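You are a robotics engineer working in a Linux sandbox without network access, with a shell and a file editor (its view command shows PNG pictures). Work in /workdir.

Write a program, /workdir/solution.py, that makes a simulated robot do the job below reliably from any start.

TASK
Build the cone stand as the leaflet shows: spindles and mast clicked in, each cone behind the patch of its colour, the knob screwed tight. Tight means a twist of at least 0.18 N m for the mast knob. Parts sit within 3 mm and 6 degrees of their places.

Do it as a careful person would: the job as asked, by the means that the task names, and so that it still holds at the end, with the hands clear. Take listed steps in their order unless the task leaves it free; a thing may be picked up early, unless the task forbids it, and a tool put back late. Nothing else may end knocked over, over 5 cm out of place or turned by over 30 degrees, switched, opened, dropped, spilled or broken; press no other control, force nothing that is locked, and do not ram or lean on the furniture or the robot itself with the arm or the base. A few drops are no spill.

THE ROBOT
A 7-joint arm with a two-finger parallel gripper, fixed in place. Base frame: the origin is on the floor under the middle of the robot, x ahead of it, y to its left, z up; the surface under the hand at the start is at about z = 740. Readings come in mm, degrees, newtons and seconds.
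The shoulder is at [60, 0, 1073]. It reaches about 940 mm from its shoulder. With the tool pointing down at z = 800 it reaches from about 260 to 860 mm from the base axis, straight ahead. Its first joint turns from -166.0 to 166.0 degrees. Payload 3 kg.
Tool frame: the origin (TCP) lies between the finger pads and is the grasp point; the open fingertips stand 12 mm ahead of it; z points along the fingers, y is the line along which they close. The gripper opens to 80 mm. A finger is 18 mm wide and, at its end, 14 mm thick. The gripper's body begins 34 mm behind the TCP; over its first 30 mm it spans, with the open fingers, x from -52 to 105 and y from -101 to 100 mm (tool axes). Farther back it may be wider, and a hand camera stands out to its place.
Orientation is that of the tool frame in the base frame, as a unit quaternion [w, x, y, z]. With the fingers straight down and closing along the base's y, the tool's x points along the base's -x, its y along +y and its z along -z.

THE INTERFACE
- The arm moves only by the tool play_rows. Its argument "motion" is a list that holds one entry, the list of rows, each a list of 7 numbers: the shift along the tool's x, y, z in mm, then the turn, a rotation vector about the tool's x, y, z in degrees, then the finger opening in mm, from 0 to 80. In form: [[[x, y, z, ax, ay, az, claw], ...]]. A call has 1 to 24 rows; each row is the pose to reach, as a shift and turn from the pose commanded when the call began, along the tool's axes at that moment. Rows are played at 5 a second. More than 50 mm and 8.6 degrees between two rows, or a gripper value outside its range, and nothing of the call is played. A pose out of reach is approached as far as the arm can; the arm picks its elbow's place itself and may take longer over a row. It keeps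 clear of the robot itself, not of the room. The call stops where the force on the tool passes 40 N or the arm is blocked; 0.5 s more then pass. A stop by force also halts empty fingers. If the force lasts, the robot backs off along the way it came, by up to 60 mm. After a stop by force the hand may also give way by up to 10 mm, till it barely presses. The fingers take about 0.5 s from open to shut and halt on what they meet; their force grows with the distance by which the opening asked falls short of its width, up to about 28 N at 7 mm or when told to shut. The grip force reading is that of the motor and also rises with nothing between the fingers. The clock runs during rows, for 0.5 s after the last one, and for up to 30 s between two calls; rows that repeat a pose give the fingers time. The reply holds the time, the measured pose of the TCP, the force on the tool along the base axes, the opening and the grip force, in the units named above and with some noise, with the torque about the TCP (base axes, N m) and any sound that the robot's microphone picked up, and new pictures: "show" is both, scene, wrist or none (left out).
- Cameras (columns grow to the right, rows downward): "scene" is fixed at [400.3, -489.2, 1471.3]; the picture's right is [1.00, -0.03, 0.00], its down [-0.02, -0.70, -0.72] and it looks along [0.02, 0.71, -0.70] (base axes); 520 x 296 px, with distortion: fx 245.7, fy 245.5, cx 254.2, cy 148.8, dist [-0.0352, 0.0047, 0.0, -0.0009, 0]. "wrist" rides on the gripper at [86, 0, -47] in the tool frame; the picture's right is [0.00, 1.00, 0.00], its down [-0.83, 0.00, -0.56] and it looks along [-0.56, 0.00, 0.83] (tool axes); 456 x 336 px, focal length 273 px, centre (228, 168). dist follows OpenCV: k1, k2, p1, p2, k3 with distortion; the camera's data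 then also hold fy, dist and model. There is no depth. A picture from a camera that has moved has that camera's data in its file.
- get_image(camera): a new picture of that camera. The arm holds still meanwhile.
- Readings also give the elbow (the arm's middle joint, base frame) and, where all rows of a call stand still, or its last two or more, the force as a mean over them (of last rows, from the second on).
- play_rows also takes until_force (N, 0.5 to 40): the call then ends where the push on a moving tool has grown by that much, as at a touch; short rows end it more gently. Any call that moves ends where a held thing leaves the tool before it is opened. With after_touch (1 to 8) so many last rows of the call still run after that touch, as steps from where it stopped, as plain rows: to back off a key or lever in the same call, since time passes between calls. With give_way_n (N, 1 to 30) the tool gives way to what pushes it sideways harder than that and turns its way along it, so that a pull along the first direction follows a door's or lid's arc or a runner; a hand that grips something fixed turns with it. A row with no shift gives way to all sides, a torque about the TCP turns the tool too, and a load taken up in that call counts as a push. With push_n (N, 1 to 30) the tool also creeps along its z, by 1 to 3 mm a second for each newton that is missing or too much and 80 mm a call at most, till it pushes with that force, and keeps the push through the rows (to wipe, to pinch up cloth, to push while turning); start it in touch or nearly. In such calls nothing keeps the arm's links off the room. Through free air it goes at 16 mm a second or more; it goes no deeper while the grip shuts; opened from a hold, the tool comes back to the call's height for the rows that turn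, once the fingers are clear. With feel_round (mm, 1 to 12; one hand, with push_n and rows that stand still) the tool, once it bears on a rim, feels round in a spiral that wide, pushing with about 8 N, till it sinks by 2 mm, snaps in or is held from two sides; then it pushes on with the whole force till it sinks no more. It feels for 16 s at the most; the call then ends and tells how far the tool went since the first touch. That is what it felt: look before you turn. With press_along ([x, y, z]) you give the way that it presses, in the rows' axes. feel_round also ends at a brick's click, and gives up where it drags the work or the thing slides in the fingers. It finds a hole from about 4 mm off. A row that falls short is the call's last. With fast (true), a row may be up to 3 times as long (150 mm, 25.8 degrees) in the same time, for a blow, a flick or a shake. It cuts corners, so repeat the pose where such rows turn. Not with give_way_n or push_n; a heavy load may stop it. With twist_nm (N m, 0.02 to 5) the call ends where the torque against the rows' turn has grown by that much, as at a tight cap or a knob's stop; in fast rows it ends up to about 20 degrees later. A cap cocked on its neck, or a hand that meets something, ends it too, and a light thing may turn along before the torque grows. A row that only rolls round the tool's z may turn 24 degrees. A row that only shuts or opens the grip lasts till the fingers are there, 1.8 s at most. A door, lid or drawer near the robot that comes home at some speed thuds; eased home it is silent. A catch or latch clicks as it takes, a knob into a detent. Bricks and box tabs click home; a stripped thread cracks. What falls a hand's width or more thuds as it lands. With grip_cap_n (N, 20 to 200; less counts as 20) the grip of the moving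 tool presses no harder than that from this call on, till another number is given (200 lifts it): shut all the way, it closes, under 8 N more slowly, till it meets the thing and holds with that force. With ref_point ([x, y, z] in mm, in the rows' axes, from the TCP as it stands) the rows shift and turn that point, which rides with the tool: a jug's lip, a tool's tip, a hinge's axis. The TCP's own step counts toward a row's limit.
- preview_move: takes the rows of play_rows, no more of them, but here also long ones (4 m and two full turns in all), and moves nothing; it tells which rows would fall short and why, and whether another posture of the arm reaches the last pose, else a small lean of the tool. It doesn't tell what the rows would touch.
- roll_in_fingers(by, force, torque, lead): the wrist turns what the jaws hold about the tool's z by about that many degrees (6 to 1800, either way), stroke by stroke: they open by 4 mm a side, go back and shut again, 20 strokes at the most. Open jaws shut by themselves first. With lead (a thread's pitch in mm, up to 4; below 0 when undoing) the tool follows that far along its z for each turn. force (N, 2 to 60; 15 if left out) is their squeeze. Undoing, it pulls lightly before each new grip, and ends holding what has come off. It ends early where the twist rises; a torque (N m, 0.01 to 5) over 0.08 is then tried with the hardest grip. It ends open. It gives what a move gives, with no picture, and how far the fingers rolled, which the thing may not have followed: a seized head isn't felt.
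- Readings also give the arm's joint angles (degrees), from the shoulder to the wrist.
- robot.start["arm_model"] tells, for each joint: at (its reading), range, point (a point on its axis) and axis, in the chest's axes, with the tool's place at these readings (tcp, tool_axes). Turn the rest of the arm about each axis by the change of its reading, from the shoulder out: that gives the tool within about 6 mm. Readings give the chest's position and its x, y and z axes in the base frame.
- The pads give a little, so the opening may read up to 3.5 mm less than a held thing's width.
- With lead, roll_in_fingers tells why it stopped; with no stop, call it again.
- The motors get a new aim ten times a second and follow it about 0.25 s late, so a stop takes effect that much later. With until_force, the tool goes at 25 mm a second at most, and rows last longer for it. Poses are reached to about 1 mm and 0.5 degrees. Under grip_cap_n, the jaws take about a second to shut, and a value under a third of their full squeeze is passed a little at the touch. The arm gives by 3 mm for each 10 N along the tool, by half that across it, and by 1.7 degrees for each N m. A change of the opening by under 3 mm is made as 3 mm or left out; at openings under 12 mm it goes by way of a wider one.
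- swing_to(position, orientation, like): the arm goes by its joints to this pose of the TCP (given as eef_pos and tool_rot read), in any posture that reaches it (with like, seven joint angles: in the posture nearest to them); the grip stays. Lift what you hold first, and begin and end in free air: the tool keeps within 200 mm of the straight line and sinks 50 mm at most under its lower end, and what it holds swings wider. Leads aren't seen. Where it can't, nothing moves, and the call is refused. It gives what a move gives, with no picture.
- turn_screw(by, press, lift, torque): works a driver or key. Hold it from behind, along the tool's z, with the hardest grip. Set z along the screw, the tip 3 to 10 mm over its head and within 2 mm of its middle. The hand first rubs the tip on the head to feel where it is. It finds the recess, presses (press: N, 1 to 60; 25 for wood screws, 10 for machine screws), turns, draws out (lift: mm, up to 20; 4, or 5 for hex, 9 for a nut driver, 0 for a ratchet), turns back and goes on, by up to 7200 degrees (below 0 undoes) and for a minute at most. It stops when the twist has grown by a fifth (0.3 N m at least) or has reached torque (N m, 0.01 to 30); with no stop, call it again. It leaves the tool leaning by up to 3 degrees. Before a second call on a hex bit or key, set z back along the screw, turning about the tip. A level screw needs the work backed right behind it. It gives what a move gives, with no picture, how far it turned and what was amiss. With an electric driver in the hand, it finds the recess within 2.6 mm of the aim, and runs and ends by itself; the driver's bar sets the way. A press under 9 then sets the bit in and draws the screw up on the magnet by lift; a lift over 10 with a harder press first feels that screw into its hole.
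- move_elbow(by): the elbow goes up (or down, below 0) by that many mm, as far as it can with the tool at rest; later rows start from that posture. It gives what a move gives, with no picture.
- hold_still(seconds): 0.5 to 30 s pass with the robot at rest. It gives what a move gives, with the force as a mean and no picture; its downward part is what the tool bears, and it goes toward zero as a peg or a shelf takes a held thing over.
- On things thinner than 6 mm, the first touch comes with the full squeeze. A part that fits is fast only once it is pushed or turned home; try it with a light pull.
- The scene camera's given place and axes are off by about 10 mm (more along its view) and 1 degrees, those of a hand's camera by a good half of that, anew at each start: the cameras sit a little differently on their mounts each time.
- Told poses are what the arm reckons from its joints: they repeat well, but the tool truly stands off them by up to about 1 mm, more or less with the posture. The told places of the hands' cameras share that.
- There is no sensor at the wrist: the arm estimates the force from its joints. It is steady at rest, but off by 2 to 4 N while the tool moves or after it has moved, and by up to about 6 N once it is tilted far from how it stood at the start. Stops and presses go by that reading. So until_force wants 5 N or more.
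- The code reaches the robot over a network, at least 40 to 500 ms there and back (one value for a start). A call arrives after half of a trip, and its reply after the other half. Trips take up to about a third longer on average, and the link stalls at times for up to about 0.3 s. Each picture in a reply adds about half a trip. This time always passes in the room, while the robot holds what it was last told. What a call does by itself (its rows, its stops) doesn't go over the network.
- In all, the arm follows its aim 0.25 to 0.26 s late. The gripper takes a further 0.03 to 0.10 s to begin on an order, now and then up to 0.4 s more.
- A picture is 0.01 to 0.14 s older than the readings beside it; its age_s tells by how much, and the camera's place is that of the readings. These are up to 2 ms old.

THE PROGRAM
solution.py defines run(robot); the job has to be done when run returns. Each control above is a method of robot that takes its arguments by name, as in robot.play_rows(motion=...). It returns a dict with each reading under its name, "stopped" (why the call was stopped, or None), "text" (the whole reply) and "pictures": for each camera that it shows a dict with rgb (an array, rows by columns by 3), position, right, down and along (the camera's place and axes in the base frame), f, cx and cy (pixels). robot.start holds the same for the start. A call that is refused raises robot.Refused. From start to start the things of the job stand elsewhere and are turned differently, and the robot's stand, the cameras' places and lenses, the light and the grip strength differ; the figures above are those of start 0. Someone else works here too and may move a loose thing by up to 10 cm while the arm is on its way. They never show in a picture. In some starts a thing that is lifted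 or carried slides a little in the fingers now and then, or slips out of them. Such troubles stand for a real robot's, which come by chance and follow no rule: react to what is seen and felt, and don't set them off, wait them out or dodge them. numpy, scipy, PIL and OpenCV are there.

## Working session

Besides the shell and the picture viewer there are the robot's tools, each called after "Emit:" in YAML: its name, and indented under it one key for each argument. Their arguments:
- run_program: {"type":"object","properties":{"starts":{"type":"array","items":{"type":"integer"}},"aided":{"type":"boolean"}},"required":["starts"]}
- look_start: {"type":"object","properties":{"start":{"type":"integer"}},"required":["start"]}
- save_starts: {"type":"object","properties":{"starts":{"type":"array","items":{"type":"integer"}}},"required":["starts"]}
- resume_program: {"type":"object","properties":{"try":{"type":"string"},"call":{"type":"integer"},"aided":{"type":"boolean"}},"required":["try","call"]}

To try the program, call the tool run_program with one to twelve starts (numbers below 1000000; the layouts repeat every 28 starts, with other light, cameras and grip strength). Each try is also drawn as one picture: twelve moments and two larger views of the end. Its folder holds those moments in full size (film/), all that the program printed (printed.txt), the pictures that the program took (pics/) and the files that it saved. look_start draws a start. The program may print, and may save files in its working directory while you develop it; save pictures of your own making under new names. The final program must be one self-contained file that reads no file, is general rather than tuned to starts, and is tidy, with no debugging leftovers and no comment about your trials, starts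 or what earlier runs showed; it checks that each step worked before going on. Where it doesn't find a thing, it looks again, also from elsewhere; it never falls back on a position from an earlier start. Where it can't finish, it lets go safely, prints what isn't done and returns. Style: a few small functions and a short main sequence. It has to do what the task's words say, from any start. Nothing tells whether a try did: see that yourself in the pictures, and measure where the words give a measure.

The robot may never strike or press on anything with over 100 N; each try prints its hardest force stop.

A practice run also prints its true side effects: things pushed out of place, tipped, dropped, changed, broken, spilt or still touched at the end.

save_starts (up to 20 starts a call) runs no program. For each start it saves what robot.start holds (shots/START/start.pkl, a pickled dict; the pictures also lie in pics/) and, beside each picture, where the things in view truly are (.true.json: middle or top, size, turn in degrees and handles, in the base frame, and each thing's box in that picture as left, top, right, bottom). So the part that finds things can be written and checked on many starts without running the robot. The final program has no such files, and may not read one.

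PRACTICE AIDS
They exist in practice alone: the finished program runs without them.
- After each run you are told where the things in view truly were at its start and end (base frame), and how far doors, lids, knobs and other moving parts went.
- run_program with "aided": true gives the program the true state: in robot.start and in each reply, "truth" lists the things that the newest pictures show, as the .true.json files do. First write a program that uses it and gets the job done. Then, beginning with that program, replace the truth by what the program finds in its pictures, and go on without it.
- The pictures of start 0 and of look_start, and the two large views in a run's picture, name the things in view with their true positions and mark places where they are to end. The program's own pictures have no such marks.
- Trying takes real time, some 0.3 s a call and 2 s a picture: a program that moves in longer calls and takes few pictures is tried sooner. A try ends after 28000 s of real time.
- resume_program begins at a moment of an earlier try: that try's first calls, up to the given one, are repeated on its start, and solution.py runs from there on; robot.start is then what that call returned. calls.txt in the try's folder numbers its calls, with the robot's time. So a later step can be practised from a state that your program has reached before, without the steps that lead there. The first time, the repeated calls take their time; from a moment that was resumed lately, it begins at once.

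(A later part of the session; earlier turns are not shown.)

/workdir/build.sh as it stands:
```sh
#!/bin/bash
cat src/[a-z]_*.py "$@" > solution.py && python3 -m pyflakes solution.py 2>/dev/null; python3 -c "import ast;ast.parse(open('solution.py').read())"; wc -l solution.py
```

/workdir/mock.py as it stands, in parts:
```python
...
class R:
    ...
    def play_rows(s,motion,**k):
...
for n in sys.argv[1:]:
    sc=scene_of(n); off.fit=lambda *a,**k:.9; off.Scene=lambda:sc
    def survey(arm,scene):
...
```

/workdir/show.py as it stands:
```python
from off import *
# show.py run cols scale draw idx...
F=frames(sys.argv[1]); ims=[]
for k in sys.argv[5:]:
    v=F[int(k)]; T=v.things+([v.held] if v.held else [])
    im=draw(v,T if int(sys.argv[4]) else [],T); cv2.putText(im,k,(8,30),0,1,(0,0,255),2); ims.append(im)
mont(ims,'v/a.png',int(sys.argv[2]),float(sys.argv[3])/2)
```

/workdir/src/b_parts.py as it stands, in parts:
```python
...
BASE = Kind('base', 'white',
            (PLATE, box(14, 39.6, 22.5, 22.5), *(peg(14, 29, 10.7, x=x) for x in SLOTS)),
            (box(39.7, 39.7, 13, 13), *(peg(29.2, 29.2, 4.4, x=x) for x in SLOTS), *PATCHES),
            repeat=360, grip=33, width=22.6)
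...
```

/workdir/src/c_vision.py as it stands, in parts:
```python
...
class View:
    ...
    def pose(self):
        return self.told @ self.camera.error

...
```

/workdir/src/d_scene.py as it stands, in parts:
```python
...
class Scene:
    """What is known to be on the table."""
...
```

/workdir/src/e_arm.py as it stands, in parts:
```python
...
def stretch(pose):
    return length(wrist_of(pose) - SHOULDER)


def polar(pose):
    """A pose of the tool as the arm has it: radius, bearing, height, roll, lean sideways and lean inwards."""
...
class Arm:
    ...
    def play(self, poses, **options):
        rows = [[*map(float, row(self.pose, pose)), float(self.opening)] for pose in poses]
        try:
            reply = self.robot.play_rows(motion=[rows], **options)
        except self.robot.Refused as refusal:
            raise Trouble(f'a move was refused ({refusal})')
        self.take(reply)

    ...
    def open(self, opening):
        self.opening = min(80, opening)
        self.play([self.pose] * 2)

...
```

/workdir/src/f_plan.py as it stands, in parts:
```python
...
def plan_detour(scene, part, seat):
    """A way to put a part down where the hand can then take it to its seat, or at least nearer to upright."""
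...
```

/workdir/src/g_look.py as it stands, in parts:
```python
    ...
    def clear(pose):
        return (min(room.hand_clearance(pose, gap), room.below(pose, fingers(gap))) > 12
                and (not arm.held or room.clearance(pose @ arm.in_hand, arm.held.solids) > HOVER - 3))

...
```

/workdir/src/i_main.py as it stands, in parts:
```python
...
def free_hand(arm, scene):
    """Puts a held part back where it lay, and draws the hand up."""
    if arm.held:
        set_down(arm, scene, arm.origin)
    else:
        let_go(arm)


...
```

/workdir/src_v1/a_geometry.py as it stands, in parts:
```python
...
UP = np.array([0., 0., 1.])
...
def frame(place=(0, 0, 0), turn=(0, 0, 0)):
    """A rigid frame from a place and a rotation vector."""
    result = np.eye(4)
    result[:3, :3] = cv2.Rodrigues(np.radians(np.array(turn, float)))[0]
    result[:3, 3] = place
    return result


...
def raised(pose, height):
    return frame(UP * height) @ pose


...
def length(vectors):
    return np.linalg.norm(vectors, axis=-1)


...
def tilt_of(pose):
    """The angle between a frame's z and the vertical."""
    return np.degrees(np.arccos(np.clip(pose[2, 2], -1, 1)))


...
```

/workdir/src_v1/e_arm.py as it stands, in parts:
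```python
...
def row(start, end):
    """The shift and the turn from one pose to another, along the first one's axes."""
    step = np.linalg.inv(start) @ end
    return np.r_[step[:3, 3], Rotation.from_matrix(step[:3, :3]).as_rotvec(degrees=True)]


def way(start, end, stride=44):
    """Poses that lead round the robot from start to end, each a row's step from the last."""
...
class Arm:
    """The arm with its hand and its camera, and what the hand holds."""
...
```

```bash
cd /workdir && cat > tail_dbg.py <<'E'


# ================= development logging =================
import pickle, time, sys, traceback, random
np.set_printoptions(precision=1, suppress=True, linewidth=200)
LOG, EV, G = [], open('ev.txt', 'w'), {'n': 0, 'truth': [], 'tag': 'survey', 'drops': {}}
NM = {'base': 'cone stand base', 'dish': 'cone dish', 'holder': 'cone holder', 'cone': 'overlock cone', 'spindle': 'spindle', 'mast': 'square mast', 'guide bar': 'thread guide bar', 'knob': 'mast knob'}
def ev(*a): print(f"[{G['n']}]", *a, file=EV, flush=True)
def vs(t):
    T = [x for x in G['truth'] if x['name'] == NM.get(t.kind.name)]
    if not T: return ''
    x = min(T, key=lambda x: length(x['centre'] - t.middle))
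    return f"true{x['centre'] - t.middle} T{x['tilt']}" if length(x['centre'] - t.middle) < 120 else ''
def pk(t): return (t.kind.name, t.kind.colour, [tuple(s) for s in t.kind.solids], t.pose, t.in_stand)
_take = Arm.take
def take(self, r):
    G['n'] += 1; G['arm'] = self
    if 'truth' in r and r.get('pictures'): G['truth'] = r['truth']
    if r.get('stopped') or r.get('heard'): ev('   ', str(r.get('stopped')).replace('the force on the tool changed by as much as was asked', 'touch')[:60], r.get('heard') or '', r['eef_pos'], 'F', r['wrist_force'], 'gap', r['finger_gap'])
    _take(self, r)
Arm.take = take
_look = Arm.look
def look(self):
    before = self.in_hand; held0 = pk(self.held) if self.held else None; G['q'] = []
    v = _look(self); r = self.reply; sc = G.get('scene')
    LOG.append(dict(n=G['n'], tag=G['tag'], pic=r['pictures']['wrist'], truth=r.get('truth'), tool=self.pose, gap=self.gap, error=self.camera.error, white=self.camera.white, joints=r['joint angles'], in_hand0=before,
                    things=[pk(t) for t in sc.things()] if sc else [], held=pk(self.held) if self.held else None, boards=[pk(t) for t in sc.boards] if sc else []))
    if self.held:
        d = self.in_hand @ np.linalg.inv(before)
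        ev('  hand', f"#{len(LOG)-1} q{G['q'][0]:.2f}/{max(G['q']):.2f} n{len(G['q'])}", row(frame(), d), 'gap', self.gap, vs(self.held))
    return v
Arm.look = look
_fit = fit
def fit(thing, views, *a, **k):
    m, R = thing.middle, thing.pose; q = _fit(thing, views, *a, **k); who = sys._getframe(1).f_code.co_name
    if who == 'measure_held': G['q'].append(q)
    if who in ('shows_seated', 'survey', 'find_base') or who == 'confirm' and (len(views) == 1 or q < .6 or thing.kind is BASE):
        ev(' ', who, thing.kind.name, f'#{len(LOG)-1} q{q:.2f}', thing.middle - m, Rotation.from_matrix(thing.pose[:3, :3] @ R[:3, :3].T).as_rotvec(degrees=True), vs(thing))
    return q
_find = Scene.find
def find(self, kind, views, *a):
    n = len(self.loose); _find(self, kind, views, *a)
    if G['tag'] != 'survey' or kind in self.missing:
        ev('  find', kind.name, f'#{len(LOG)-1}', [f'{t.middle} T{tilt_of(t.pose):.0f} {vs(t)}' for t in self.loose[n:]], 'MISSING' * (kind in self.missing),
           [(x['centre'], x['tilt']) for x in G['truth'] if x['name'] == NM[kind.name]] if kind in self.missing else '')
Scene.find = find
_pick = pick
def pick(arm, scene, g):
    s, p = g.start @ g.hold, raised(g.end @ g.hold, g.drop); a, b = polar(s), polar(p); G['tag'] = g.part.kind.name
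    ev(f"{g.part.kind.name.upper()} t={arm.reply['t']} at{g.part.middle} T{tilt_of(g.start):.0f}>{tilt_of(g.end):.0f} c{g.cost:.1f} lean{180-tilt_of(s):.0f}/{180-tilt_of(p):.0f} r{a[0]:.0f}/{a[3]:.0f}>{b[0]:.0f}/{b[3]:.0f} s{stretch(s):.0f}/{stretch(p):.0f} d{g.drop:.0f} q3={arm.reply['joint angles'][2]}")
    _pick(arm, scene, g); ev('  gap', arm.gap)
_push = Arm.push
def push(self, force, **k):
    z = self.pose[:3, 3].copy(); _push(self, force, **k); ev('  push', force, k, self.pose[:3, 3] - z, 'F after', self.reply['wrist_force'], 'clicked', self.clicked)
Arm.push = push
_insert = insert
def insert(arm, seat, drop):
    ok = _insert(arm, seat, drop); ev('  in', ok, (arm.held.pose - seat)[:3, 3], arm.reply['wrist_force']); return ok
_init = Scene.__init__
def init(self): _init(self); G['scene'] = self
Scene.__init__ = init
_print = print
def print(*a, **k):
    if 'file' not in k:
        _print(f"[{G['n']}] ##", *a, file=EV, flush=True)
        if a[0].startswith('Setback'): return
    _print(*a, **k)
_run = run
def run(robot):
    G['rng'] = random.Random(str(robot.start['pictures']['wrist']['rgb'].sum()))
    try: _run(robot)
    finally: pickle.dump(LOG, open('log.pkl', 'wb')); ev('end', G['arm'].reply['t'], round(time.process_time()))
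E
cat > tail_drop.py <<'E'


# ---- test rig: lets parts fall on purpose
_hover = hover
def hover(arm, scene, grasp, on_base):
    name = arm.held.kind.name
    if DROPS.get(name, 0) > 0 and not getattr(arm.held, 'again', False) and G['rng'].random() < DROPS[name] and G['drops'].get(name, 0) < MOST:
        G['drops'][name] = G['drops'].get(name, 0) + 1
        G['share'] = G['rng'].random()
    try: return _hover(arm, scene, grasp, on_base)
    finally: G.pop('share', None)
_go = Arm.go
def go(self, target):
    if 'share' in G and self.held and length((target - self.pose)[:2, 3]) > 40:
        poses = way(self.pose, target, 26); k = int(G.pop('share') * len(poses))
        while k > 20: self.play(poses[:20]); poses = poses[20:]; k -= 20
        poses = (poses + poses[-1:] * 3)[:k + 2]; part, self.held = self.held, None
        rows = [[*map(float, row(self.pose, p)), 0. if i < k else min(80., part.kind.width + 25.)] for i, p in enumerate(poses)]
        self.take(self.robot.play_rows(motion=[rows])); ev('  FORCED DROP', self.pose[:3, 3])
        self.held = part; self.open(0)
    _go(self, target)
Arm.go = go
_work_off = work_off
def work_off(arm, scene, step):
    step[:] = [e for e in step if e[1] not in G.setdefault('dead', set()) or e[1] == 0]
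    if not step: return
    try: _work_off(arm, scene, step)
    except Trouble as t:
        print('GAVE UP', [(k.name, x) for k, x in step]); G['dead'] |= {x for _, x in step}; scene.missing.clear(); free_hand(arm, scene)
        if 0 in G['dead']: raise
E
./build.sh tail_dbg.py; sed -i 's/off.fit=lambda \*a,\*\*k:.9;/off.fit=lambda *a,**k:.9; off.take_stock=lambda *a:0;/' mock.py; OMP_NUM_THREADS=1 python3 mock.py 22 2>&1 | tail -8
```

```text
1391 solution.py
The cone stand is built.
22 361 calls 841 s sim 43 s cpu
```

Emit:
run_program:
  starts: [1,7,9,14,16,20,8,2]
  aided: true

```text
start 1: the program ran to its end; ended at 1207 s after 504 calls; force stops 0; side effects: none; picture: runs/017_start1/film.png
truly, at the start (base frame, mm): cone stand base middle [607.0, 258.0, 760.0], turned -118.0 degrees; cone dish middle [211.0, 527.0, 750.0], turned 40.0 degrees; cone holder middle [412.0, 550.0, 765.0], turned -139.0 degrees; overlock cone middle [743.0, 153.0, 798.0], turned -43.0 degrees; cone dish middle [255.0, 357.0, 752.0], turned 101.0 degrees; cone holder middle [360.0, 535.0, 765.0], turned -132.0 degrees; overlock cone middle [675.0, 80.0, 798.0], turned -43.0 degrees; cone dish middle [299.0, 504.0, 752.0], turned -45.0 degrees; cone holder middle [242.0, 463.0, 765.0], turned -150.0 degrees; overlock cone middle [809.0, 92.0, 798.0], turned -43.0 degrees; cone dish middle [382.0, 350.0, 750.0], turned 45.0 degrees; cone holder middle [467.0, 488.0, 765.0], turned -7.0 degrees; overlock cone middle [756.0, 30.0, 798.0], turned 82.0 degrees; thread guide bar middle [827.0, 0.0, 754.0], turned 47.0 degrees; square mast middle [826.0, 176.0, 840.0], turned -43.0 degrees; mast knob middle [659.0, -5.0, 758.0], turned -43.0 degrees
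truly, at the end (base frame, mm): cone stand base middle [607.0, 258.0, 760.0], turned -118.0 degrees; cone dish middle [553.0, 153.0, 774.0], turned -64.0 degrees; overlock cone middle [661.0, 363.0, 823.0], turned -2.0 degrees; cone dish middle [630.0, 300.0, 774.0], turned 138.0 degrees; overlock cone middle [629.0, 301.0, 823.0], turned -18.0 degrees; cone dish middle [662.0, 363.0, 774.0], turned -128.0 degrees; overlock cone middle [585.0, 215.0, 823.0], turned -43.0 degrees; cone dish middle [585.0, 215.0, 774.0], turned -23.0 degrees; overlock cone middle [553.0, 153.0, 823.0], turned 99.0 degrees; thread guide bar middle [607.0, 258.0, 925.0], turned 62.0 degrees; square mast middle [607.0, 258.0, 846.0], turned -28.0 degrees; mast knob middle [607.0, 258.0, 942.0], turned -25.0 degrees; cone board middle [761.0, 62.0, 758.0], turned -43.0 degrees; spindle board middle [348.0, 491.0, 755.0], turned -44.0 degrees
The cone stand is built.

start 7: the program ran to its end; ended at 793 s after 358 calls; force stops 0; side effects: none; picture: runs/017_start7/film.png
truly, at the start (base frame, mm): cone stand base middle [775.0, 323.0, 760.0], turned 34.0 degrees; cone dish middle [305.0, 540.0, 752.0], turned 124.0 degrees; cone holder middle [495.0, 348.0, 757.0], turned 161.0 degrees; overlock cone middle [845.0, 196.0, 798.0], turned -12.0 degrees; cone dish middle [407.0, 414.0, 752.0], turned -45.0 degrees; cone holder middle [475.0, 586.0, 765.0], turned -45.0 degrees; overlock cone middle [788.0, 124.0, 798.0], turned -45.0 degrees; cone dish middle [397.0, 581.0, 752.0], turned -140.0 degrees; cone holder middle [426.0, 641.0, 765.0], turned -88.0 degrees; overlock cone middle [923.0, 131.0, 798.0], turned -45.0 degrees; cone dish middle [511.0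, 449.0, 752.0], turned 128.0 degrees; cone holder middle [561.0, 525.0, 765.0], turned -35.0 degrees; overlock cone middle [852.0, 60.0, 798.0], turned -45.0 degrees; thread guide bar middle [937.0, 39.0, 754.0], turned 45.0 degrees; spindle middle [481.0, 671.0, 788.0], turned -45.0 degrees; spindle middle [521.0, 632.0, 788.0], turned -45.0 degrees
truly, at the end (base frame, mm): cone stand base middle [743.0, 305.0, 760.0], turned 33.0 degrees; cone dish middle [305.0, 540.0, 752.0], turned 124.0 degrees; cone holder middle [495.0, 348.0, 757.0], turned 161.0 degrees; overlock cone middle [845.0, 196.0, 798.0], turned -12.0 degrees; cone dish middle [407.0, 414.0, 752.0], turned -45.0 degrees; cone holder middle [475.0, 586.0, 765.0], turned -45.0 degrees; overlock cone middle [788.0, 124.0, 798.0], turned -45.0 degrees; cone dish middle [397.0, 581.0, 752.0], turned -140.0 degrees; cone holder middle [426.0, 641.0, 765.0], turned -88.0 degrees; overlock cone middle [923.0, 131.0, 798.0], turned -45.0 degrees; cone dish middle [511.0, 449.0, 752.0], turned 128.0 degrees; cone holder middle [561.0, 525.0, 765.0], turned -35.0 degrees; overlock cone middle [852.0, 60.0, 798.0], turned -45.0 degrees; thread guide bar middle [937.0, 39.0, 754.0], turned 45.0 degrees; spindle middle [783.0, 331.0, 794.0], turned -72.0 degrees; spindle middle [703.0, 279.0, 794.0], turned -60.0 degrees
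Stopped: too many setbacks. Not done: spindle, dish, dish, dish, dish, holder, holder, holder, holder, cone, cone, cone, cone, mast, guide bar, knob

start 9: the program ran to its end; ended at 1145 s after 495 calls; force stops 0; side effects: none; picture: runs/017_start9/film.png
truly, at the start (base frame, mm): cone stand base middle [674.0, 301.0, 760.0], turned 73.0 degrees; cone dish middle [247.0, 441.0, 752.0], turned -4.0 degrees; cone holder middle [303.0, 526.0, 765.0], turned -19.0 degrees; overlock cone middle [764.0, 123.0, 798.0], turned -45.0 degrees; cone dish middle [333.0, 276.0, 751.0], turned -89.0 degrees; cone holder middle [435.0, 349.0, 765.0], turned 161.0 degrees; overlock cone middle [693.0, 53.0, 798.0], turned -45.0 degrees; cone dish middle [419.0, 508.0, 752.0], turned -4.0 degrees; cone holder middle [358.0, 553.0, 765.0], turned 91.0 degrees; overlock cone middle [827.0, 60.0, 798.0], turned -45.0 degrees; cone dish middle [398.0, 405.0, 752.0], turned -45.0 degrees; cone holder middle [356.0, 451.0, 765.0], turned -34.0 degrees; overlock cone middle [757.0, -11.0, 798.0], turned -45.0 degrees; thread guide bar middle [841.0, -32.0, 754.0], turned 45.0 degrees; square mast middle [848.0, 143.0, 840.0], turned -45.0 degrees; mast knob middle [684.0, -45.0, 758.0], turned 112.0 degrees
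truly, at the end (base frame, mm): cone stand base middle [674.0, 301.0, 760.0], turned 73.0 degrees; overlock cone middle [640.0, 188.0, 823.0], turned -20.0 degrees; cone dish middle [640.0, 188.0, 774.0], turned -67.0 degrees; overlock cone middle [660.0, 256.0, 823.0], turned -28.0 degrees; cone dish middle [660.0, 255.0, 774.0], turned 41.0 degrees; overlock cone middle [688.0, 348.0, 823.0], turned -22.0 degrees; cone dish middle [688.0, 347.0, 774.0], turned -65.0 degrees; overlock cone middle [709.0, 415.0, 823.0], turned -11.0 degrees; thread guide bar middle [674.0, 301.0, 925.0], turned 74.0 degrees; square mast middle [674.0, 301.0, 846.0], turned -16.0 degrees; mast knob middle [674.0, 301.0, 942.0], turned 147.0 degrees; cone board middle [778.0, 31.0, 758.0], turned -45.0 degrees; spindle board middle [382.0, 453.0, 755.0], turned -45.0 degrees
The cone stand is built.

start 14: the program ran to its end; ended at 1206 s after 511 calls; force stops 0; side effects: none; picture: runs/017_start14/film.png
truly, at the start (base frame, mm): cone stand base middle [739.0, 266.0, 760.0], turned 30.0 degrees; cone dish middle [318.0, 392.0, 752.0], turned 52.0 degrees; cone holder middle [341.0, 493.0, 765.0], turned -87.0 degrees; overlock cone middle [861.0, 124.0, 798.0], turned -47.0 degrees; cone dish middle [379.0, 338.0, 752.0], turned 38.0 degrees; cone holder middle [515.0, 368.0, 765.0], turned 65.0 degrees; overlock cone middle [815.0, 63.0, 798.0], turned -157.0 degrees; cone dish middle [456.0, 538.0, 752.0], turned -71.0 degrees; cone holder middle [535.0, 421.0, 765.0], turned -142.0 degrees; overlock cone middle [923.0, 58.0, 798.0], turned -47.0 degrees; cone dish middle [469.0, 405.0, 752.0], turned -45.0 degrees; cone holder middle [623.0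, 420.0, 752.0], turned 73.0 degrees; overlock cone middle [867.0, -2.0, 798.0], turned 169.0 degrees; thread guide bar middle [935.0, -34.0, 754.0], turned 43.0 degrees; spindle middle [482.0, 600.0, 788.0], turned -45.0 degrees; spindle middle [521.0, 561.0, 788.0], turned -45.0 degrees
truly, at the end (base frame, mm): cone stand base middle [739.0, 266.0, 760.0], turned 30.0 degrees; cone dish middle [781.0, 290.0, 774.0], turned 42.0 degrees; overlock cone middle [636.0, 206.0, 823.0], turned -26.0 degrees; cone dish middle [697.0, 242.0, 774.0], turned 1.0 degrees; overlock cone middle [698.0, 243.0, 823.0], turned -143.0 degrees; cone dish middle [841.0, 325.0, 774.0], turned -94.0 degrees; overlock cone middle [779.0, 292.0, 823.0], turned -6.0 degrees; cone dish middle [637.0, 207.0, 774.0], turned -121.0 degrees; overlock cone middle [842.0, 326.0, 823.0], turned 152.0 degrees; thread guide bar middle [739.0, 266.0, 925.0], turned 30.0 degrees; square mast middle [739.0, 266.0, 846.0], turned 30.0 degrees; mast knob middle [739.0, 266.0, 942.0], turned 103.0 degrees; cone board middle [873.0, 32.0, 758.0], turned -47.0 degrees; spindle board middle [453.0, 453.0, 755.0], turned -45.0 degrees
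The cone stand is built.

start 16: the program ran to its end; ended at 1111 s after 473 calls; force stops 0; side effects: none; picture: runs/017_start16/film.png
truly, at the start (base frame, mm): cone stand base middle [515.0, 266.0, 760.0], turned 62.0 degrees; cone dish middle [172.0, 377.0, 752.0], turned 37.0 degrees; cone holder middle [392.0, 482.0, 765.0], turned 62.0 degrees; overlock cone middle [718.0, 124.0, 798.0], turned -45.0 degrees; cone dish middle [305.0, 312.0, 752.0], turned 156.0 degrees; cone holder middle [334.0, 515.0, 765.0], turned -45.0 degrees; overlock cone middle [647.0, 53.0, 798.0], turned -45.0 degrees; cone dish middle [264.0, 469.0, 752.0], turned -45.0 degrees; cone holder middle [444.0, 385.0, 752.0], turned -129.0 degrees; overlock cone middle [781.0, 60.0, 798.0], turned -45.0 degrees; cone dish middle [330.0, 417.0, 752.0], turned -9.0 degrees; cone holder middle [388.0, 321.0, 752.0], turned -140.0 degrees; overlock cone middle [711.0, -10.0, 798.0], turned -45.0 degrees; thread guide bar middle [841.0, 33.0, 754.0], turned -133.0 degrees; spindle middle [340.0, 600.0, 788.0], turned -45.0 degrees; spindle middle [380.0, 561.0, 788.0], turned -45.0 degrees
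truly, at the end (base frame, mm): cone stand base middle [516.0, 266.0, 760.0], turned 62.0 degrees; cone dish middle [570.0, 370.0, 774.0], turned -8.0 degrees; overlock cone middle [461.0, 162.0, 823.0], turned -24.0 degrees; cone dish middle [493.0, 223.0, 774.0], turned 114.0 degrees; overlock cone middle [493.0, 224.0, 823.0], turned -16.0 degrees; cone dish middle [461.0, 160.0, 774.0], turned -39.0 degrees; overlock cone middle [537.0, 308.0, 823.0], turned -28.0 degrees; cone dish middle [538.0, 308.0, 774.0], turned -25.0 degrees; cone holder middle [493.0, 223.0, 790.0], turned -141.0 degrees; overlock cone middle [569.0, 371.0, 823.0], turned -19.0 degrees; thread guide bar middle [516.0, 266.0, 925.0], turned -118.0 degrees; square mast middle [516.0, 266.0, 846.0], turned -28.0 degrees; mast knob middle [516.0, 266.0, 942.0], turned 28.0 degrees; spindle board middle [311.0, 453.0, 755.0], turned -45.0 degrees; cone board middle [732.0, 32.0, 758.0], turned -45.0 degrees
The cone stand is built.

start 20: the program ran to its end; ended at 1437 s after 576 calls; force stops 0; side effects: none; picture: runs/017_start20/film.png
truly, at the start (base frame, mm): cone stand base middle [592.0, 268.0, 760.0], turned 35.0 degrees; cone dish middle [181.0, 465.0, 752.0], turned 127.0 degrees; cone holder middle [245.0, 541.0, 765.0], turned -124.0 degrees; overlock cone middle [724.0, 154.0, 798.0], turned -40.0 degrees; cone dish middle [307.0, 613.0, 752.0], turned -141.0 degrees; cone holder middle [379.0, 571.0, 765.0], turned 169.0 degrees; overlock cone middle [659.0, 78.0, 798.0], turned -40.0 degrees; cone dish middle [291.0, 485.0, 752.0], turned -118.0 degrees; cone holder middle [482.0, 474.0, 765.0], turned -129.0 degrees; overlock cone middle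 [792.0, 95.0, 798.0], turned -40.0 degrees; cone dish middle [363.0, 441.0, 752.0], turned -45.0 degrees; cone holder middle [417.0, 358.0, 752.0], turned 38.0 degrees; overlock cone middle [728.0, 19.0, 798.0], turned -40.0 degrees; thread guide bar middle [814.0, 5.0, 754.0], turned 50.0 degrees; spindle middle [375.0, 636.0, 788.0], turned -45.0 degrees; spindle middle [415.0, 596.0, 788.0], turned -45.0 degrees
truly, at the end (base frame, mm): cone stand base middle [592.0, 268.0, 760.0], turned 35.0 degrees; cone dish middle [689.0, 335.0, 774.0], turned 103.0 degrees; overlock cone middle [496.0, 201.0, 823.0], turned -18.0 degrees; cone dish middle [495.0, 201.0, 774.0], turned 118.0 degrees; overlock cone middle [554.0, 241.0, 823.0], turned -28.0 degrees; cone dish middle [553.0, 241.0, 774.0], turned -154.0 degrees; overlock cone middle [632.0, 297.0, 823.0], turned -12.0 degrees; cone dish middle [632.0, 295.0, 774.0], turned -106.0 degrees; overlock cone middle [690.0, 334.0, 823.0], turned -1.0 degrees; thread guide bar middle [592.0, 268.0, 925.0], turned -145.0 degrees; square mast middle [592.0, 268.0, 846.0], turned 34.0 degrees; mast knob middle [592.0, 268.0, 942.0], turned -10.0 degrees; cone board middle [745.0, 63.0, 758.0], turned -40.0 degrees; spindle board middle [346.0, 488.0, 755.0], turned -45.0 degrees
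The cone stand is built.

start 8: the program ran to its end; ended at 1171 s after 512 calls; force stops 0; side effects: none; picture: runs/017_start8/film.png
truly, at the start (base frame, mm): cone stand base middle [369.0, 584.0, 760.0], turned 91.0 degrees; cone dish middle [-69.0, 437.0, 752.0], turned -4.0 degrees; cone holder middle [-103.0, 677.0, 765.0], turned 88.0 degrees; overlock cone middle [515.0, 644.0, 798.0], turned 3.0 degrees; cone dish middle [25.0, 432.0, 752.0], turned 151.0 degrees; cone holder middle [-9.0, 594.0, 765.0], turned -123.0 degrees; overlock cone middle [521.0, 544.0, 798.0], turned 3.0 degrees; cone dish middle [-97.0, 579.0, 752.0], turned 12.0 degrees; cone holder middle [1.0, 544.0, 765.0], turned -91.0 degrees; overlock cone middle [605.0, 648.0, 798.0], turned 3.0 degrees; cone dish middle [150.0, 511.0, 744.0], turned -100.0 degrees; cone holder middle [60.0, 582.0, 765.0], turned -152.0 degrees; overlock cone middle [610.0, 549.0, 798.0], turned 3.0 degrees; thread guide bar middle [683.0, 597.0, 754.0], turned 93.0 degrees; spindle middle [-90.0, 715.0, 788.0], turned -1.0 degrees; spindle middle [-34.0, 715.0, 788.0], turned -1.0 degrees
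truly, at the end (base frame, mm): cone stand base middle [369.0, 584.0, 760.0], turned 91.0 degrees; cone dish middle [366.0, 702.0, 774.0], turned -36.0 degrees; overlock cone middle [373.0, 466.0, 823.0], turned 20.0 degrees; cone dish middle [371.0, 466.0, 774.0], turned -177.0 degrees; overlock cone middle [370.0, 538.0, 823.0], turned 21.0 degrees; cone dish middle [370.0, 536.0, 774.0], turned -31.0 degrees; overlock cone middle [367.0, 633.0, 823.0], turned -21.0 degrees; cone dish middle [367.0, 632.0, 774.0], turned -137.0 degrees; overlock cone middle [366.0, 702.0, 823.0], turned 53.0 degrees; thread guide bar middle [369.0, 584.0, 925.0], turned 91.0 degrees; square mast middle [369.0, 584.0, 846.0], turned -89.0 degrees; mast knob middle [369.0, 584.0, 942.0], turned 10.0 degrees; cone board middle [593.0, 593.0, 758.0], turned 3.0 degrees
The cone stand is built.

start 2: the program ran to its end; ended at 1534 s after 659 calls; force stops 0; side effects: none; picture: runs/017_start2/film.png
truly, at the start (base frame, mm): cone stand base middle [740.0, 224.0, 760.0], turned 49.0 degrees; cone dish middle [264.0, 413.0, 752.0], turned 27.0 degrees; cone holder middle [381.0, 521.0, 765.0], turned -44.0 degrees; overlock cone middle [809.0, 103.0, 798.0], turned -43.0 degrees; cone dish middle [335.0, 310.0, 752.0], turned 149.0 degrees; cone holder middle [421.0, 482.0, 765.0], turned -44.0 degrees; overlock cone middle [741.0, 30.0, 798.0], turned -43.0 degrees; cone dish middle [352.0, 435.0, 752.0], turned -44.0 degrees; cone holder middle [525.0, 183.0, 757.0], turned -30.0 degrees; overlock cone middle [875.0, 41.0, 798.0], turned -43.0 degrees; cone dish middle [432.0, 343.0, 752.0], turned 87.0 degrees; cone holder middle [501.0, 404.0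, 765.0], turned -44.0 degrees; overlock cone middle [806.0, -32.0, 798.0], turned -43.0 degrees; thread guide bar middle [838.0, -92.0, 754.0], turned 51.0 degrees; spindle middle [507.0, 489.0, 788.0], turned -44.0 degrees; spindle middle [547.0, 450.0, 788.0], turned -44.0 degrees
truly, at the end (base frame, mm): cone stand base middle [740.0, 224.0, 760.0], turned 49.0 degrees; cone dish middle [818.0, 313.0, 774.0], turned -23.0 degrees; overlock cone middle [663.0, 133.0, 823.0], turned 9.0 degrees; cone dish middle [772.0, 260.0, 774.0], turned 119.0 degrees; overlock cone middle [708.0, 187.0, 823.0], turned -20.0 degrees; cone dish middle [663.0, 135.0, 774.0], turned -14.0 degrees; overlock cone middle [773.0, 260.0, 823.0], turned -81.0 degrees; cone dish middle [709.0, 187.0, 774.0], turned 82.0 degrees; overlock cone middle [818.0, 313.0, 823.0], turned -88.0 degrees; thread guide bar middle [740.0, 224.0, 925.0], turned 49.0 degrees; square mast middle [740.0, 224.0, 846.0], turned -131.0 degrees; mast knob middle [740.0, 224.0, 942.0], turned -101.0 degrees; cone board middle [826.0, 11.0, 758.0], turned -43.0 degrees
The cone stand is built.
```

```bash
cd /workdir && cp -r src src_v2; cat > evs.sh <<'E'
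#!/bin/bash
# evs.sh run : setbacks and oddities
for d in runs/$1*; do echo "== $d"; grep -E '##|left the|FORCED|find |T[0-9]{2,}>|>[0-9]{2,} c|in False|feel_round|push (25|20|30)|passed its' $d/ev.txt | grep -v -E 'DISH.* T1?[0-9]>0|is built' | cut -c1-${2:-150} | head -${3:-14}; done
E
chmod +x evs.sh; ./evs.sh 017
```

```text
== runs/017_start1
[429]   push 8 {'feel_round': 3} [-2.  -0.4 -0.1] F after [1.4, 3.9, 5.3] clicked False
[429]   in False [-0.2  1.3 25.6] [1.4, 3.9, 5.3]
[442]   push 8 {'feel_round': 3} [  0.4   2.  -24.4] F after [0.6, 1.8, -2.2] clicked False
[446]   push 25 {} [ 0.3  0.  -0.1] F after [0.6, 0.0, 12.9] clicked False
[456]   push 20 {} [ 0.6  0.3 -1.3] F after [0.2, 1.9, 9.8] clicked True
== runs/017_start14
[173]   push 8 {'feel_round': 3} [  0.5   0.3 -49.1] F after [1.6, -0.1, -0.7] clicked False
[303] HOLDER t=640.6 at[624.1 419.5 753.8] T96>0 c10.8 lean16/80 r706/112>612/115 s650/514 d15 q3=-3.2
[441]   push 25 {} [-0.4 -0.2 -1.2] F after [-3.1, -1.5, 10.8] clicked True
[471]   find guide bar #79 ['[812.8  55.7 755.5] T0 true[-0.8  0.3 -1.5] T0']  
== runs/017_start16
[273] HOLDER t=553.2 at[387.  320.7 753.9] T96>0 c14.4 lean26/70 r457/-94>485/-70 s392/397 d45 q3=-18.5
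[294] HOLDER t=601.2 at[443.3 384.8 753.8] T96>0 c14.9 lean26/70 r544/-83>430/71 s489/352 d45 q3=-72.0
[425]   push 25 {} [ 0.2  0.6 -1.2] F after [-1.8, -1.4, 7.0] clicked True
== runs/017_start2
[238]   push 8 {'feel_round': 3} [ -0.5   2.3 -48.7] F after [0.8, 0.3, 0.5] clicked False
[274]     stopped in row 5: the held thing left the tool; the commande thud [512.5, 453.4, 879.9] F [-0.3, 1.2, -0.8] gap 0.0
[274] ## Setback: the holder is not where it was.
[287]   find holder #52 ['[485.5 467.3 766.2] T0 true[-0.5 -0.3 -1.2] T0']  
[317] ## Setback: the holder is not where it was.
[328]   find holder #60 ['[329.1 474.2 766.2] T0 true[-1.1 -0.2 -1.2] T0']  
[338]     stopped in row 3: the held thing left the tool; the commande  [328.5, 473.3, 865.5] F [0.3, 0.9, -1.2] gap 0.0
[338] ## Setback: the holder is not where it was.
[349]   find holder #65 ['[329.1 474.1 766.2] T0 true[-1.1 -0.1 -1.2] T0']  
[407]     stopped in row 1: the held thing left the tool; the commande thud [808.0, -25.5, 955.5] F [-0.8, 0.7, -0.3] gap 0.0
[407] ## Setback: the cone is not where it was.
[418]   find cone #76 ['[806.8 -31.8 798.9] T0 true[-0.8 -0.2 -0.9] T0']  
[533]   push 8 {'feel_round': 3} [ 1.6  2.2 -0.9] F after [-0.6, 1.1, 4.0] clicked False
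[533]   in False [ 2.3  1.5 25.4] [-0.6, 1.1, 4.0]
== runs/017_start20
[210]   push 8 {'feel_round': 3} [  0.2   2.3 -47.3] F after [1.5, 0.1, 0.1] clicked False
[236]   push 8 {'feel_round': 3} [  1.2   1.8 -47.8] F after [-0.7, 0.4, 0.7] clicked False
[309] HOLDER t=667.4 at[416.6 358.3 752.3] T96>0 c10.6 lean16/80 r505/83>478/115 s430/402 d15 q3=-39.4
[331]   push 8 {'feel_round': 3} [  1.   -2.2 -61.4] F after [1.6, 8.4, 3.9] clicked False
[455]   push 8 {'feel_round': 3} [ 1.4  1.7 -0.2] F after [-0.7, 1.9, 4.0] clicked False
[455]   in False [-0.4  1.7 25.7] [-0.7, 1.9, 4.0]
[468]   push 8 {'feel_round': 3} [ 1.3  2.2 -0.7] F after [-0.6, -0.5, 4.2] clicked False
[468]   in False [ 0.8  2.5 25.8] [-0.6, -0.5, 4.2]
[491]   push 8 {'feel_round': 3} [-2.5  2.3 -0.4] F after [1.5, -0.5, 5.3] clicked False
[491]   in False [-1.1  1.4 25.3] [1.5, -0.5, 5.3]
[492] ## Setback: the mast does not go in.
[530]   push 25 {} [ 0.1 -0.2 -1.1] F after [-2.3, 0.6, 10.8] clicked True
== runs/017_start7
[91]     stopped in row 4: the held thing left the tool; the commande  [670.7, 512.3, 861.5] F [-0.8, 0.1, 0.4] gap 0.0
[91] ## Setback: the spindle is not where it was.
[104]   find spindle #31 ['[625.4 292.8 752.4] T90 ']  
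[125]   push 8 {'feel_round': 3} [  1.3  -0.1 -16.1] F after [-0.6, 2.0, 0.8] clicked True
[148]   push 8 {'feel_round': 3} [  0.3  -0.1 -14.9] F after [0.0, 0.6, 1.9] clicked False
[176] ## Setback: no spindle can be brought to its place.
[190]   find spindle #44 ['[689.1 525.1 744.4] T90 ']  
[190] SPINDLE t=405.4 at[689.1 525.1 744.4] T90>90 c18.2 lean15/15 r801/129>629/149 s694/514 d0 q3=25.9
[222] SPINDLE t=487.2 at[477.6 503.3 750.5] T90>0 c9.7 lean5/85 r630/-32>631/-93 s538/609 d0 q3=41.1
[250]   push 25 {} [  0.3   0.1 -21.5] F after [-1.2, -0.5, 8.3] clicked False
[259]   push 20 {} [ -0.3   0.3 -52.6] F after [-1.9, -0.3, 3.3] clicked False
[261]   push 30 {} [ 2.2  0.2 -0.3] F after [0.3, 0.9, 13.2] clicked False
[263]   push 30 {} [ 0.8  0.  -0.1] F after [0.7, 0.9, 14.5] clicked False
[266] ## Setback: the spindle is not where it was.
== runs/017_start8
[76]   push 8 {'feel_round': 3} [  0.   -0.1 -15.8] F after [0.5, -0.3, 1.1] clicked True
[437]   push 25 {} [ 0.1 -0.2 -1. ] F after [0.2, -2.6, 10.5] clicked True
== runs/017_start9
[441]     stopped in row 8: the held thing left the tool; the commande thud [781.4, 142.1, 973.7] F [-1.2, -0.1, -0.1] gap 0.0
[441] ## Setback: the guide bar is not where it was.
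[454]   find guide bar #76 ['[792.  116.  754.9] T0 true[ 1.  -1.  -0.9] T0']  
```

```bash
cd /workdir && sed -n '/^\[91\]/,$p' runs/017_start7/ev.txt | grep -v -E 'confirm base' | cut -c1-170 | awk 'NR<4 || NR>22' | head -48; echo; grep -A16 'MAST' runs/017_start20/ev.txt | grep -v stopped | cut -c1-170 | head -30; grep -B6 '^\[317\] ##' runs/017_start2/ev.txt | cut -c1-170
```

```text
[91]     stopped in row 4: the held thing left the tool; the commande  [670.7, 512.3, 861.5] F [-0.8, 0.1, 0.4] gap 0.0
[91] ## Setback: the spindle is not where it was.
[104]   find spindle #31 ['[625.4 292.8 752.4] T90 ']  
[153]   shows_seated spindle #37 q0.73 [ 0.6  0.3 -0.1] [-0.1  0.4 -0. ] true[-0.7 -0.5 -0.3] T0
[153] SPINDLE t=330.5 at[520.9 631.3 788.6] T0>0 c0.8 lean5/5 r782/13>701/25 s679/599 d0 q3=-1.5
[156]   confirm spindle #38 q0.85 [0.4 0.6 0. ] [0. 0. 0.] true[-0.3  0.1 -0.6] T0
[162]   gap 7.8
[165]   hand #39 q0.82/0.82 n1 [-0.3 -0.   0.1  0.2 -0.3 -0. ] gap 7.8 true[-0.6 -0.6 -0.8] T0
[171]     stopped in row 16: touch; the commanded pose now lies on the  [702.9, 278.2, 824.1] F [1.0, 0.5, 1.5] gap 7.8
[171]   in True [0.7 0.  1.5] [1.0, 0.5, 1.5]
[172]     None snap [703.2, 279.0, 822.9] F [-3.8, 0.1, 15.4] gap 7.8
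[173]   push 16 {} [ 0.3  0.8 -1.2] F after [-2.2, 0.9, 10.1] clicked True
[176]   shows_seated spindle #40 q0.70 [0.2 0.4 0.5] [ 0.1  0.2 -0. ] true[ 0.1  0.3 -0.9] T0
[176] ## Setback: no spindle can be brought to its place.
[190]   confirm spindle #44 q0.40 [ 0.2 -0.3  0. ] [-0.   0.  -0.2] true[ 77.4 -13.4  41.5] T0
[190]   find spindle #44 ['[689.1 525.1 744.4] T90 ']  
[190] SPINDLE t=405.4 at[689.1 525.1 744.4] T90>90 c18.2 lean15/15 r801/129>629/149 s694/514 d0 q3=25.9
[193]   confirm spindle #45 q0.69 [-0.8  0.2 -0. ] [ 0.   0.  -1.2] 
[202]   hand #46 q0.79/0.79 n27 [-0.   0.   0.1 -0.  -0.4  0.2] gap 6.4 
[202]   gap 6.4
[206]   hand #47 q0.64/0.76 n27 [-2.2 -0.3  7.6  0.3 -0.5 -0. ] gap 6.4 
[222]   confirm spindle #51 q0.59 [ 0.6 -0.4 -0. ] [ 0.   0.  -0.7] 
[222] SPINDLE t=487.2 at[477.6 503.3 750.5] T90>0 c9.7 lean5/85 r630/-32>631/-93 s538/609 d0 q3=41.1
[226]   confirm spindle #52 q0.76 [0.6 0.5 0. ] [-0.  -0.   0.7] 
[235]   hand #53 q0.00/0.88 n21 [ 1.1 -0.3  1.5  0.3 29.7  0.6] gap 6.4 
[235]   gap 6.4
[240]   hand #54 q0.89/0.89 n1 [-0.1  0.2  0.2 -0.1  0.   0.1] gap 6.4 true[ 57.8  39.3 -36. ] T0
[246]   in True [ 0.5  0.3 -1.2] [-0.1, -0.3, 1.3]
[248]   push 16 {} [ -0.5   0.1 -16.2] F after [-0.9, -0.3, 2.0] clicked False
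[250]   push 25 {} [  0.3   0.1 -21.5] F after [-1.2, -0.5, 8.3] clicked False
[253]   shows_seated spindle #55 q0.77 [ 0.4  0.1 -0.6] [ 0.  -0.9  0. ] true[58.2 38.9  0. ] T0
[259]   push 20 {} [ -0.3   0.3 -52.6] F after [-1.9, -0.3, 3.3] clicked False
[261]   push 30 {} [ 2.2  0.2 -0.3] F after [0.3, 0.9, 13.2] clicked False
[263]   push 30 {} [ 0.8  0.  -0.1] F after [0.7, 0.9, 14.5] clicked False
[266] ## Setback: the spindle is not where it was.
[278]   find spindle #59 ['[709.5 112.2 744.5] T90 ']  
[278] ## Setback: no spindle can be brought to its place.
[290]   confirm spindle #63 q0.56 [-0.7 -0.9  0. ] [ 0.  -0.  -0.1] 
[290] ## Setback: no spindle can be brought to its place.
[304]   confirm spindle #67 q0.56 [-0.2 -0.1 -0. ] [-0.   0.   0.2] 
[304] ## Setback: no spindle can be brought to its place.
[316] ## Setback: no spindle can be brought to its place.
[330]   confirm spindle #75 q0.57 [0.5 0.4 0. ] [-0. -0.  0.] 
[330] ## Setback: no spindle can be brought to its place.
[344]   confirm spindle #79 q0.59 [-0.4 -0.4  0. ] [ 0.  -0.  -0.2] 
[344] ## Setback: no spindle can be brought to its place.
[357] ## Setback: no spindle can be brought to its place.
[357] ## Stopped: too many setbacks. Not done: spindle, dish, dish, dish, dish, holder, holder, holder, holder, cone, cone, cone, cone, mast, guide bar, knob

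[431] MAST t=924.7 at[805.6 179.8 839.9] T0>0 c0.4 lean0/0 r767/36>596/8 s680/509 d0 q3=-94.7
[435]   confirm mast #75 q0.76 [-0.1  0.4  0. ] [0.  0.  0.1] 
[441]   gap 12.2
[447]   hand #76 q0.89/0.89 n1 [-0.1  0.2 -0.3 -0.  -0.9  0.1] gap 12.2 
[447]   confirm base #76 q0.83 [ 0.2  0.1 -0. ] [0.  0.  0.1] true[-0.4  0.5  0.3] T0
[455]   push 8 {'feel_round': 3} [ 1.4  1.7 -0.2] F after [-0.7, 1.9, 4.0] clicked False
[455]   in False [-0.4  1.7 25.7] [-0.7, 1.9, 4.0]
[460]   hand #77 q0.90/0.90 n1 [ 1.2  0.  -0.8  0.  -0.4  0.1] gap 12.2 
[460]   confirm base #77 q0.84 [-0.2 -0.1 -0. ] [0. 0. 0.] true[-0.2  0.6  0.4] T0
[468]   push 8 {'feel_round': 3} [ 1.3  2.2 -0.7] F after [-0.6, -0.5, 4.2] clicked False
[468]   in False [ 0.8  2.5 25.8] [-0.6, -0.5, 4.2]
[472]   hand #78 q0.88/0.88 n1 [-0.3 -0.   0.1  0.1  2.7 -0.1] gap 12.2 
[474]   hand #79 q0.85/0.85 n1 [-0.7 -0.2  0.  -0.  -0.2 -0.1] gap 12.2 
[476]   hand #80 q0.92/0.92 n1 [ 0.  -0.4  0.2 -0.1 -0.  -0.3] gap 12.2 
[479]   hand #81 q0.93/0.93 n1 [ 0.3  0.   0.1 -0.   0.1  0. ] gap 12.2 
--
[510] MAST t=1131.9 at[804.5 179.7 839.6] T0>0 c0.5 lean0/0 r766/37>596/98 s679/510 d0 q3=-86.2
[513]   confirm mast #88 q0.82 [ 0.   0.2 -0. ] [-0.  -0.   0.2] 
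[516]   gap 12.2
[523]   hand #89 q0.93/0.93 n1 [-0.6 -0.1 -0.1 -0.1 -0.5 -0.1] gap 12.2 
[523]   confirm base #89 q0.82 [-0.2 -0.2  0. ] [0.  0.  0.1] true[-0.4  0.2  0.3] T0
[526]   in True [-0.3  0.1  1.1] [-0.8, 1.8, 1.5]
[528]   push 16 {} [ 0.3  0.7 -0.1] F after [-1.5, 1.8, 6.4] clicked False
[529]     None snap [592.7, 267.8, 908.7] F [-4.1, -1.4, 25.5] gap 12.2
[530]   push 25 {} [ 0.1 -0.2 -1.1] F after [-2.3, 0.6, 10.8] clicked True
[533]   shows_seated mast #90 q0.85 [-0.2  0.7 -0.3] [0.2 0.  0. ] 
[533] GUIDE BAR t=1184.1 at[813.7   4.8 753.9] T0>0 c2.3 lean0/0 r754/49>596/188 s674/512 d0 q3=-86.1
[537]   confirm guide bar #91 q0.93 [0.  0.1 0. ] [-0.  -0.   0.1] true[0.3 0.1 0.1] T0
[543]   gap 17.5
[548]   hand #92 q0.86/0.86 n1 [ 0.5 -0.2  0.6  0.   0.5  0.3] gap 17.5 true[-0.8  0.2  1.1] T0
[299]   hand #54 q0.79/0.82 n27 [-0.3 -0.3  0.   0.1  1.3  0. ] gap 25.2 true[-0.9 -0.7 -0.3] T0
[299]   confirm base #54 q0.93 [-0.4  0.3  0. ] [0. 0. 0.] true[-0.4  0.  -0.5] T0
[304]   in True [-0.1 -0.1 14.9] [-0.7, 0.5, -1.7]
[307]   shows_seated holder #55 q0.72 [-0.2 -0.1  0.1] [-0.8  0.2  0. ] true[-0.7 -0.1 -1.3] T0
[307] HOLDER t=646.1 at[381.4 520.9 766.1] T0>0 c1.5 lean0/0 r612/39>676/63 s532/590 d18 q3=-15.8
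[311]   confirm holder #56 q0.82 [-0.1  0.1  0. ] [ 0. -0.  0.] true[-0.3 -0.  -1.2] T0
[317] ## Setback: the holder is not where it was.
```

```bash
cd /workdir && OMP_NUM_THREADS=1 python3 show.py 017_start7 3 1.15 1 28 30 45 51 53 54 55 56 57
```

```text
(no output)
```

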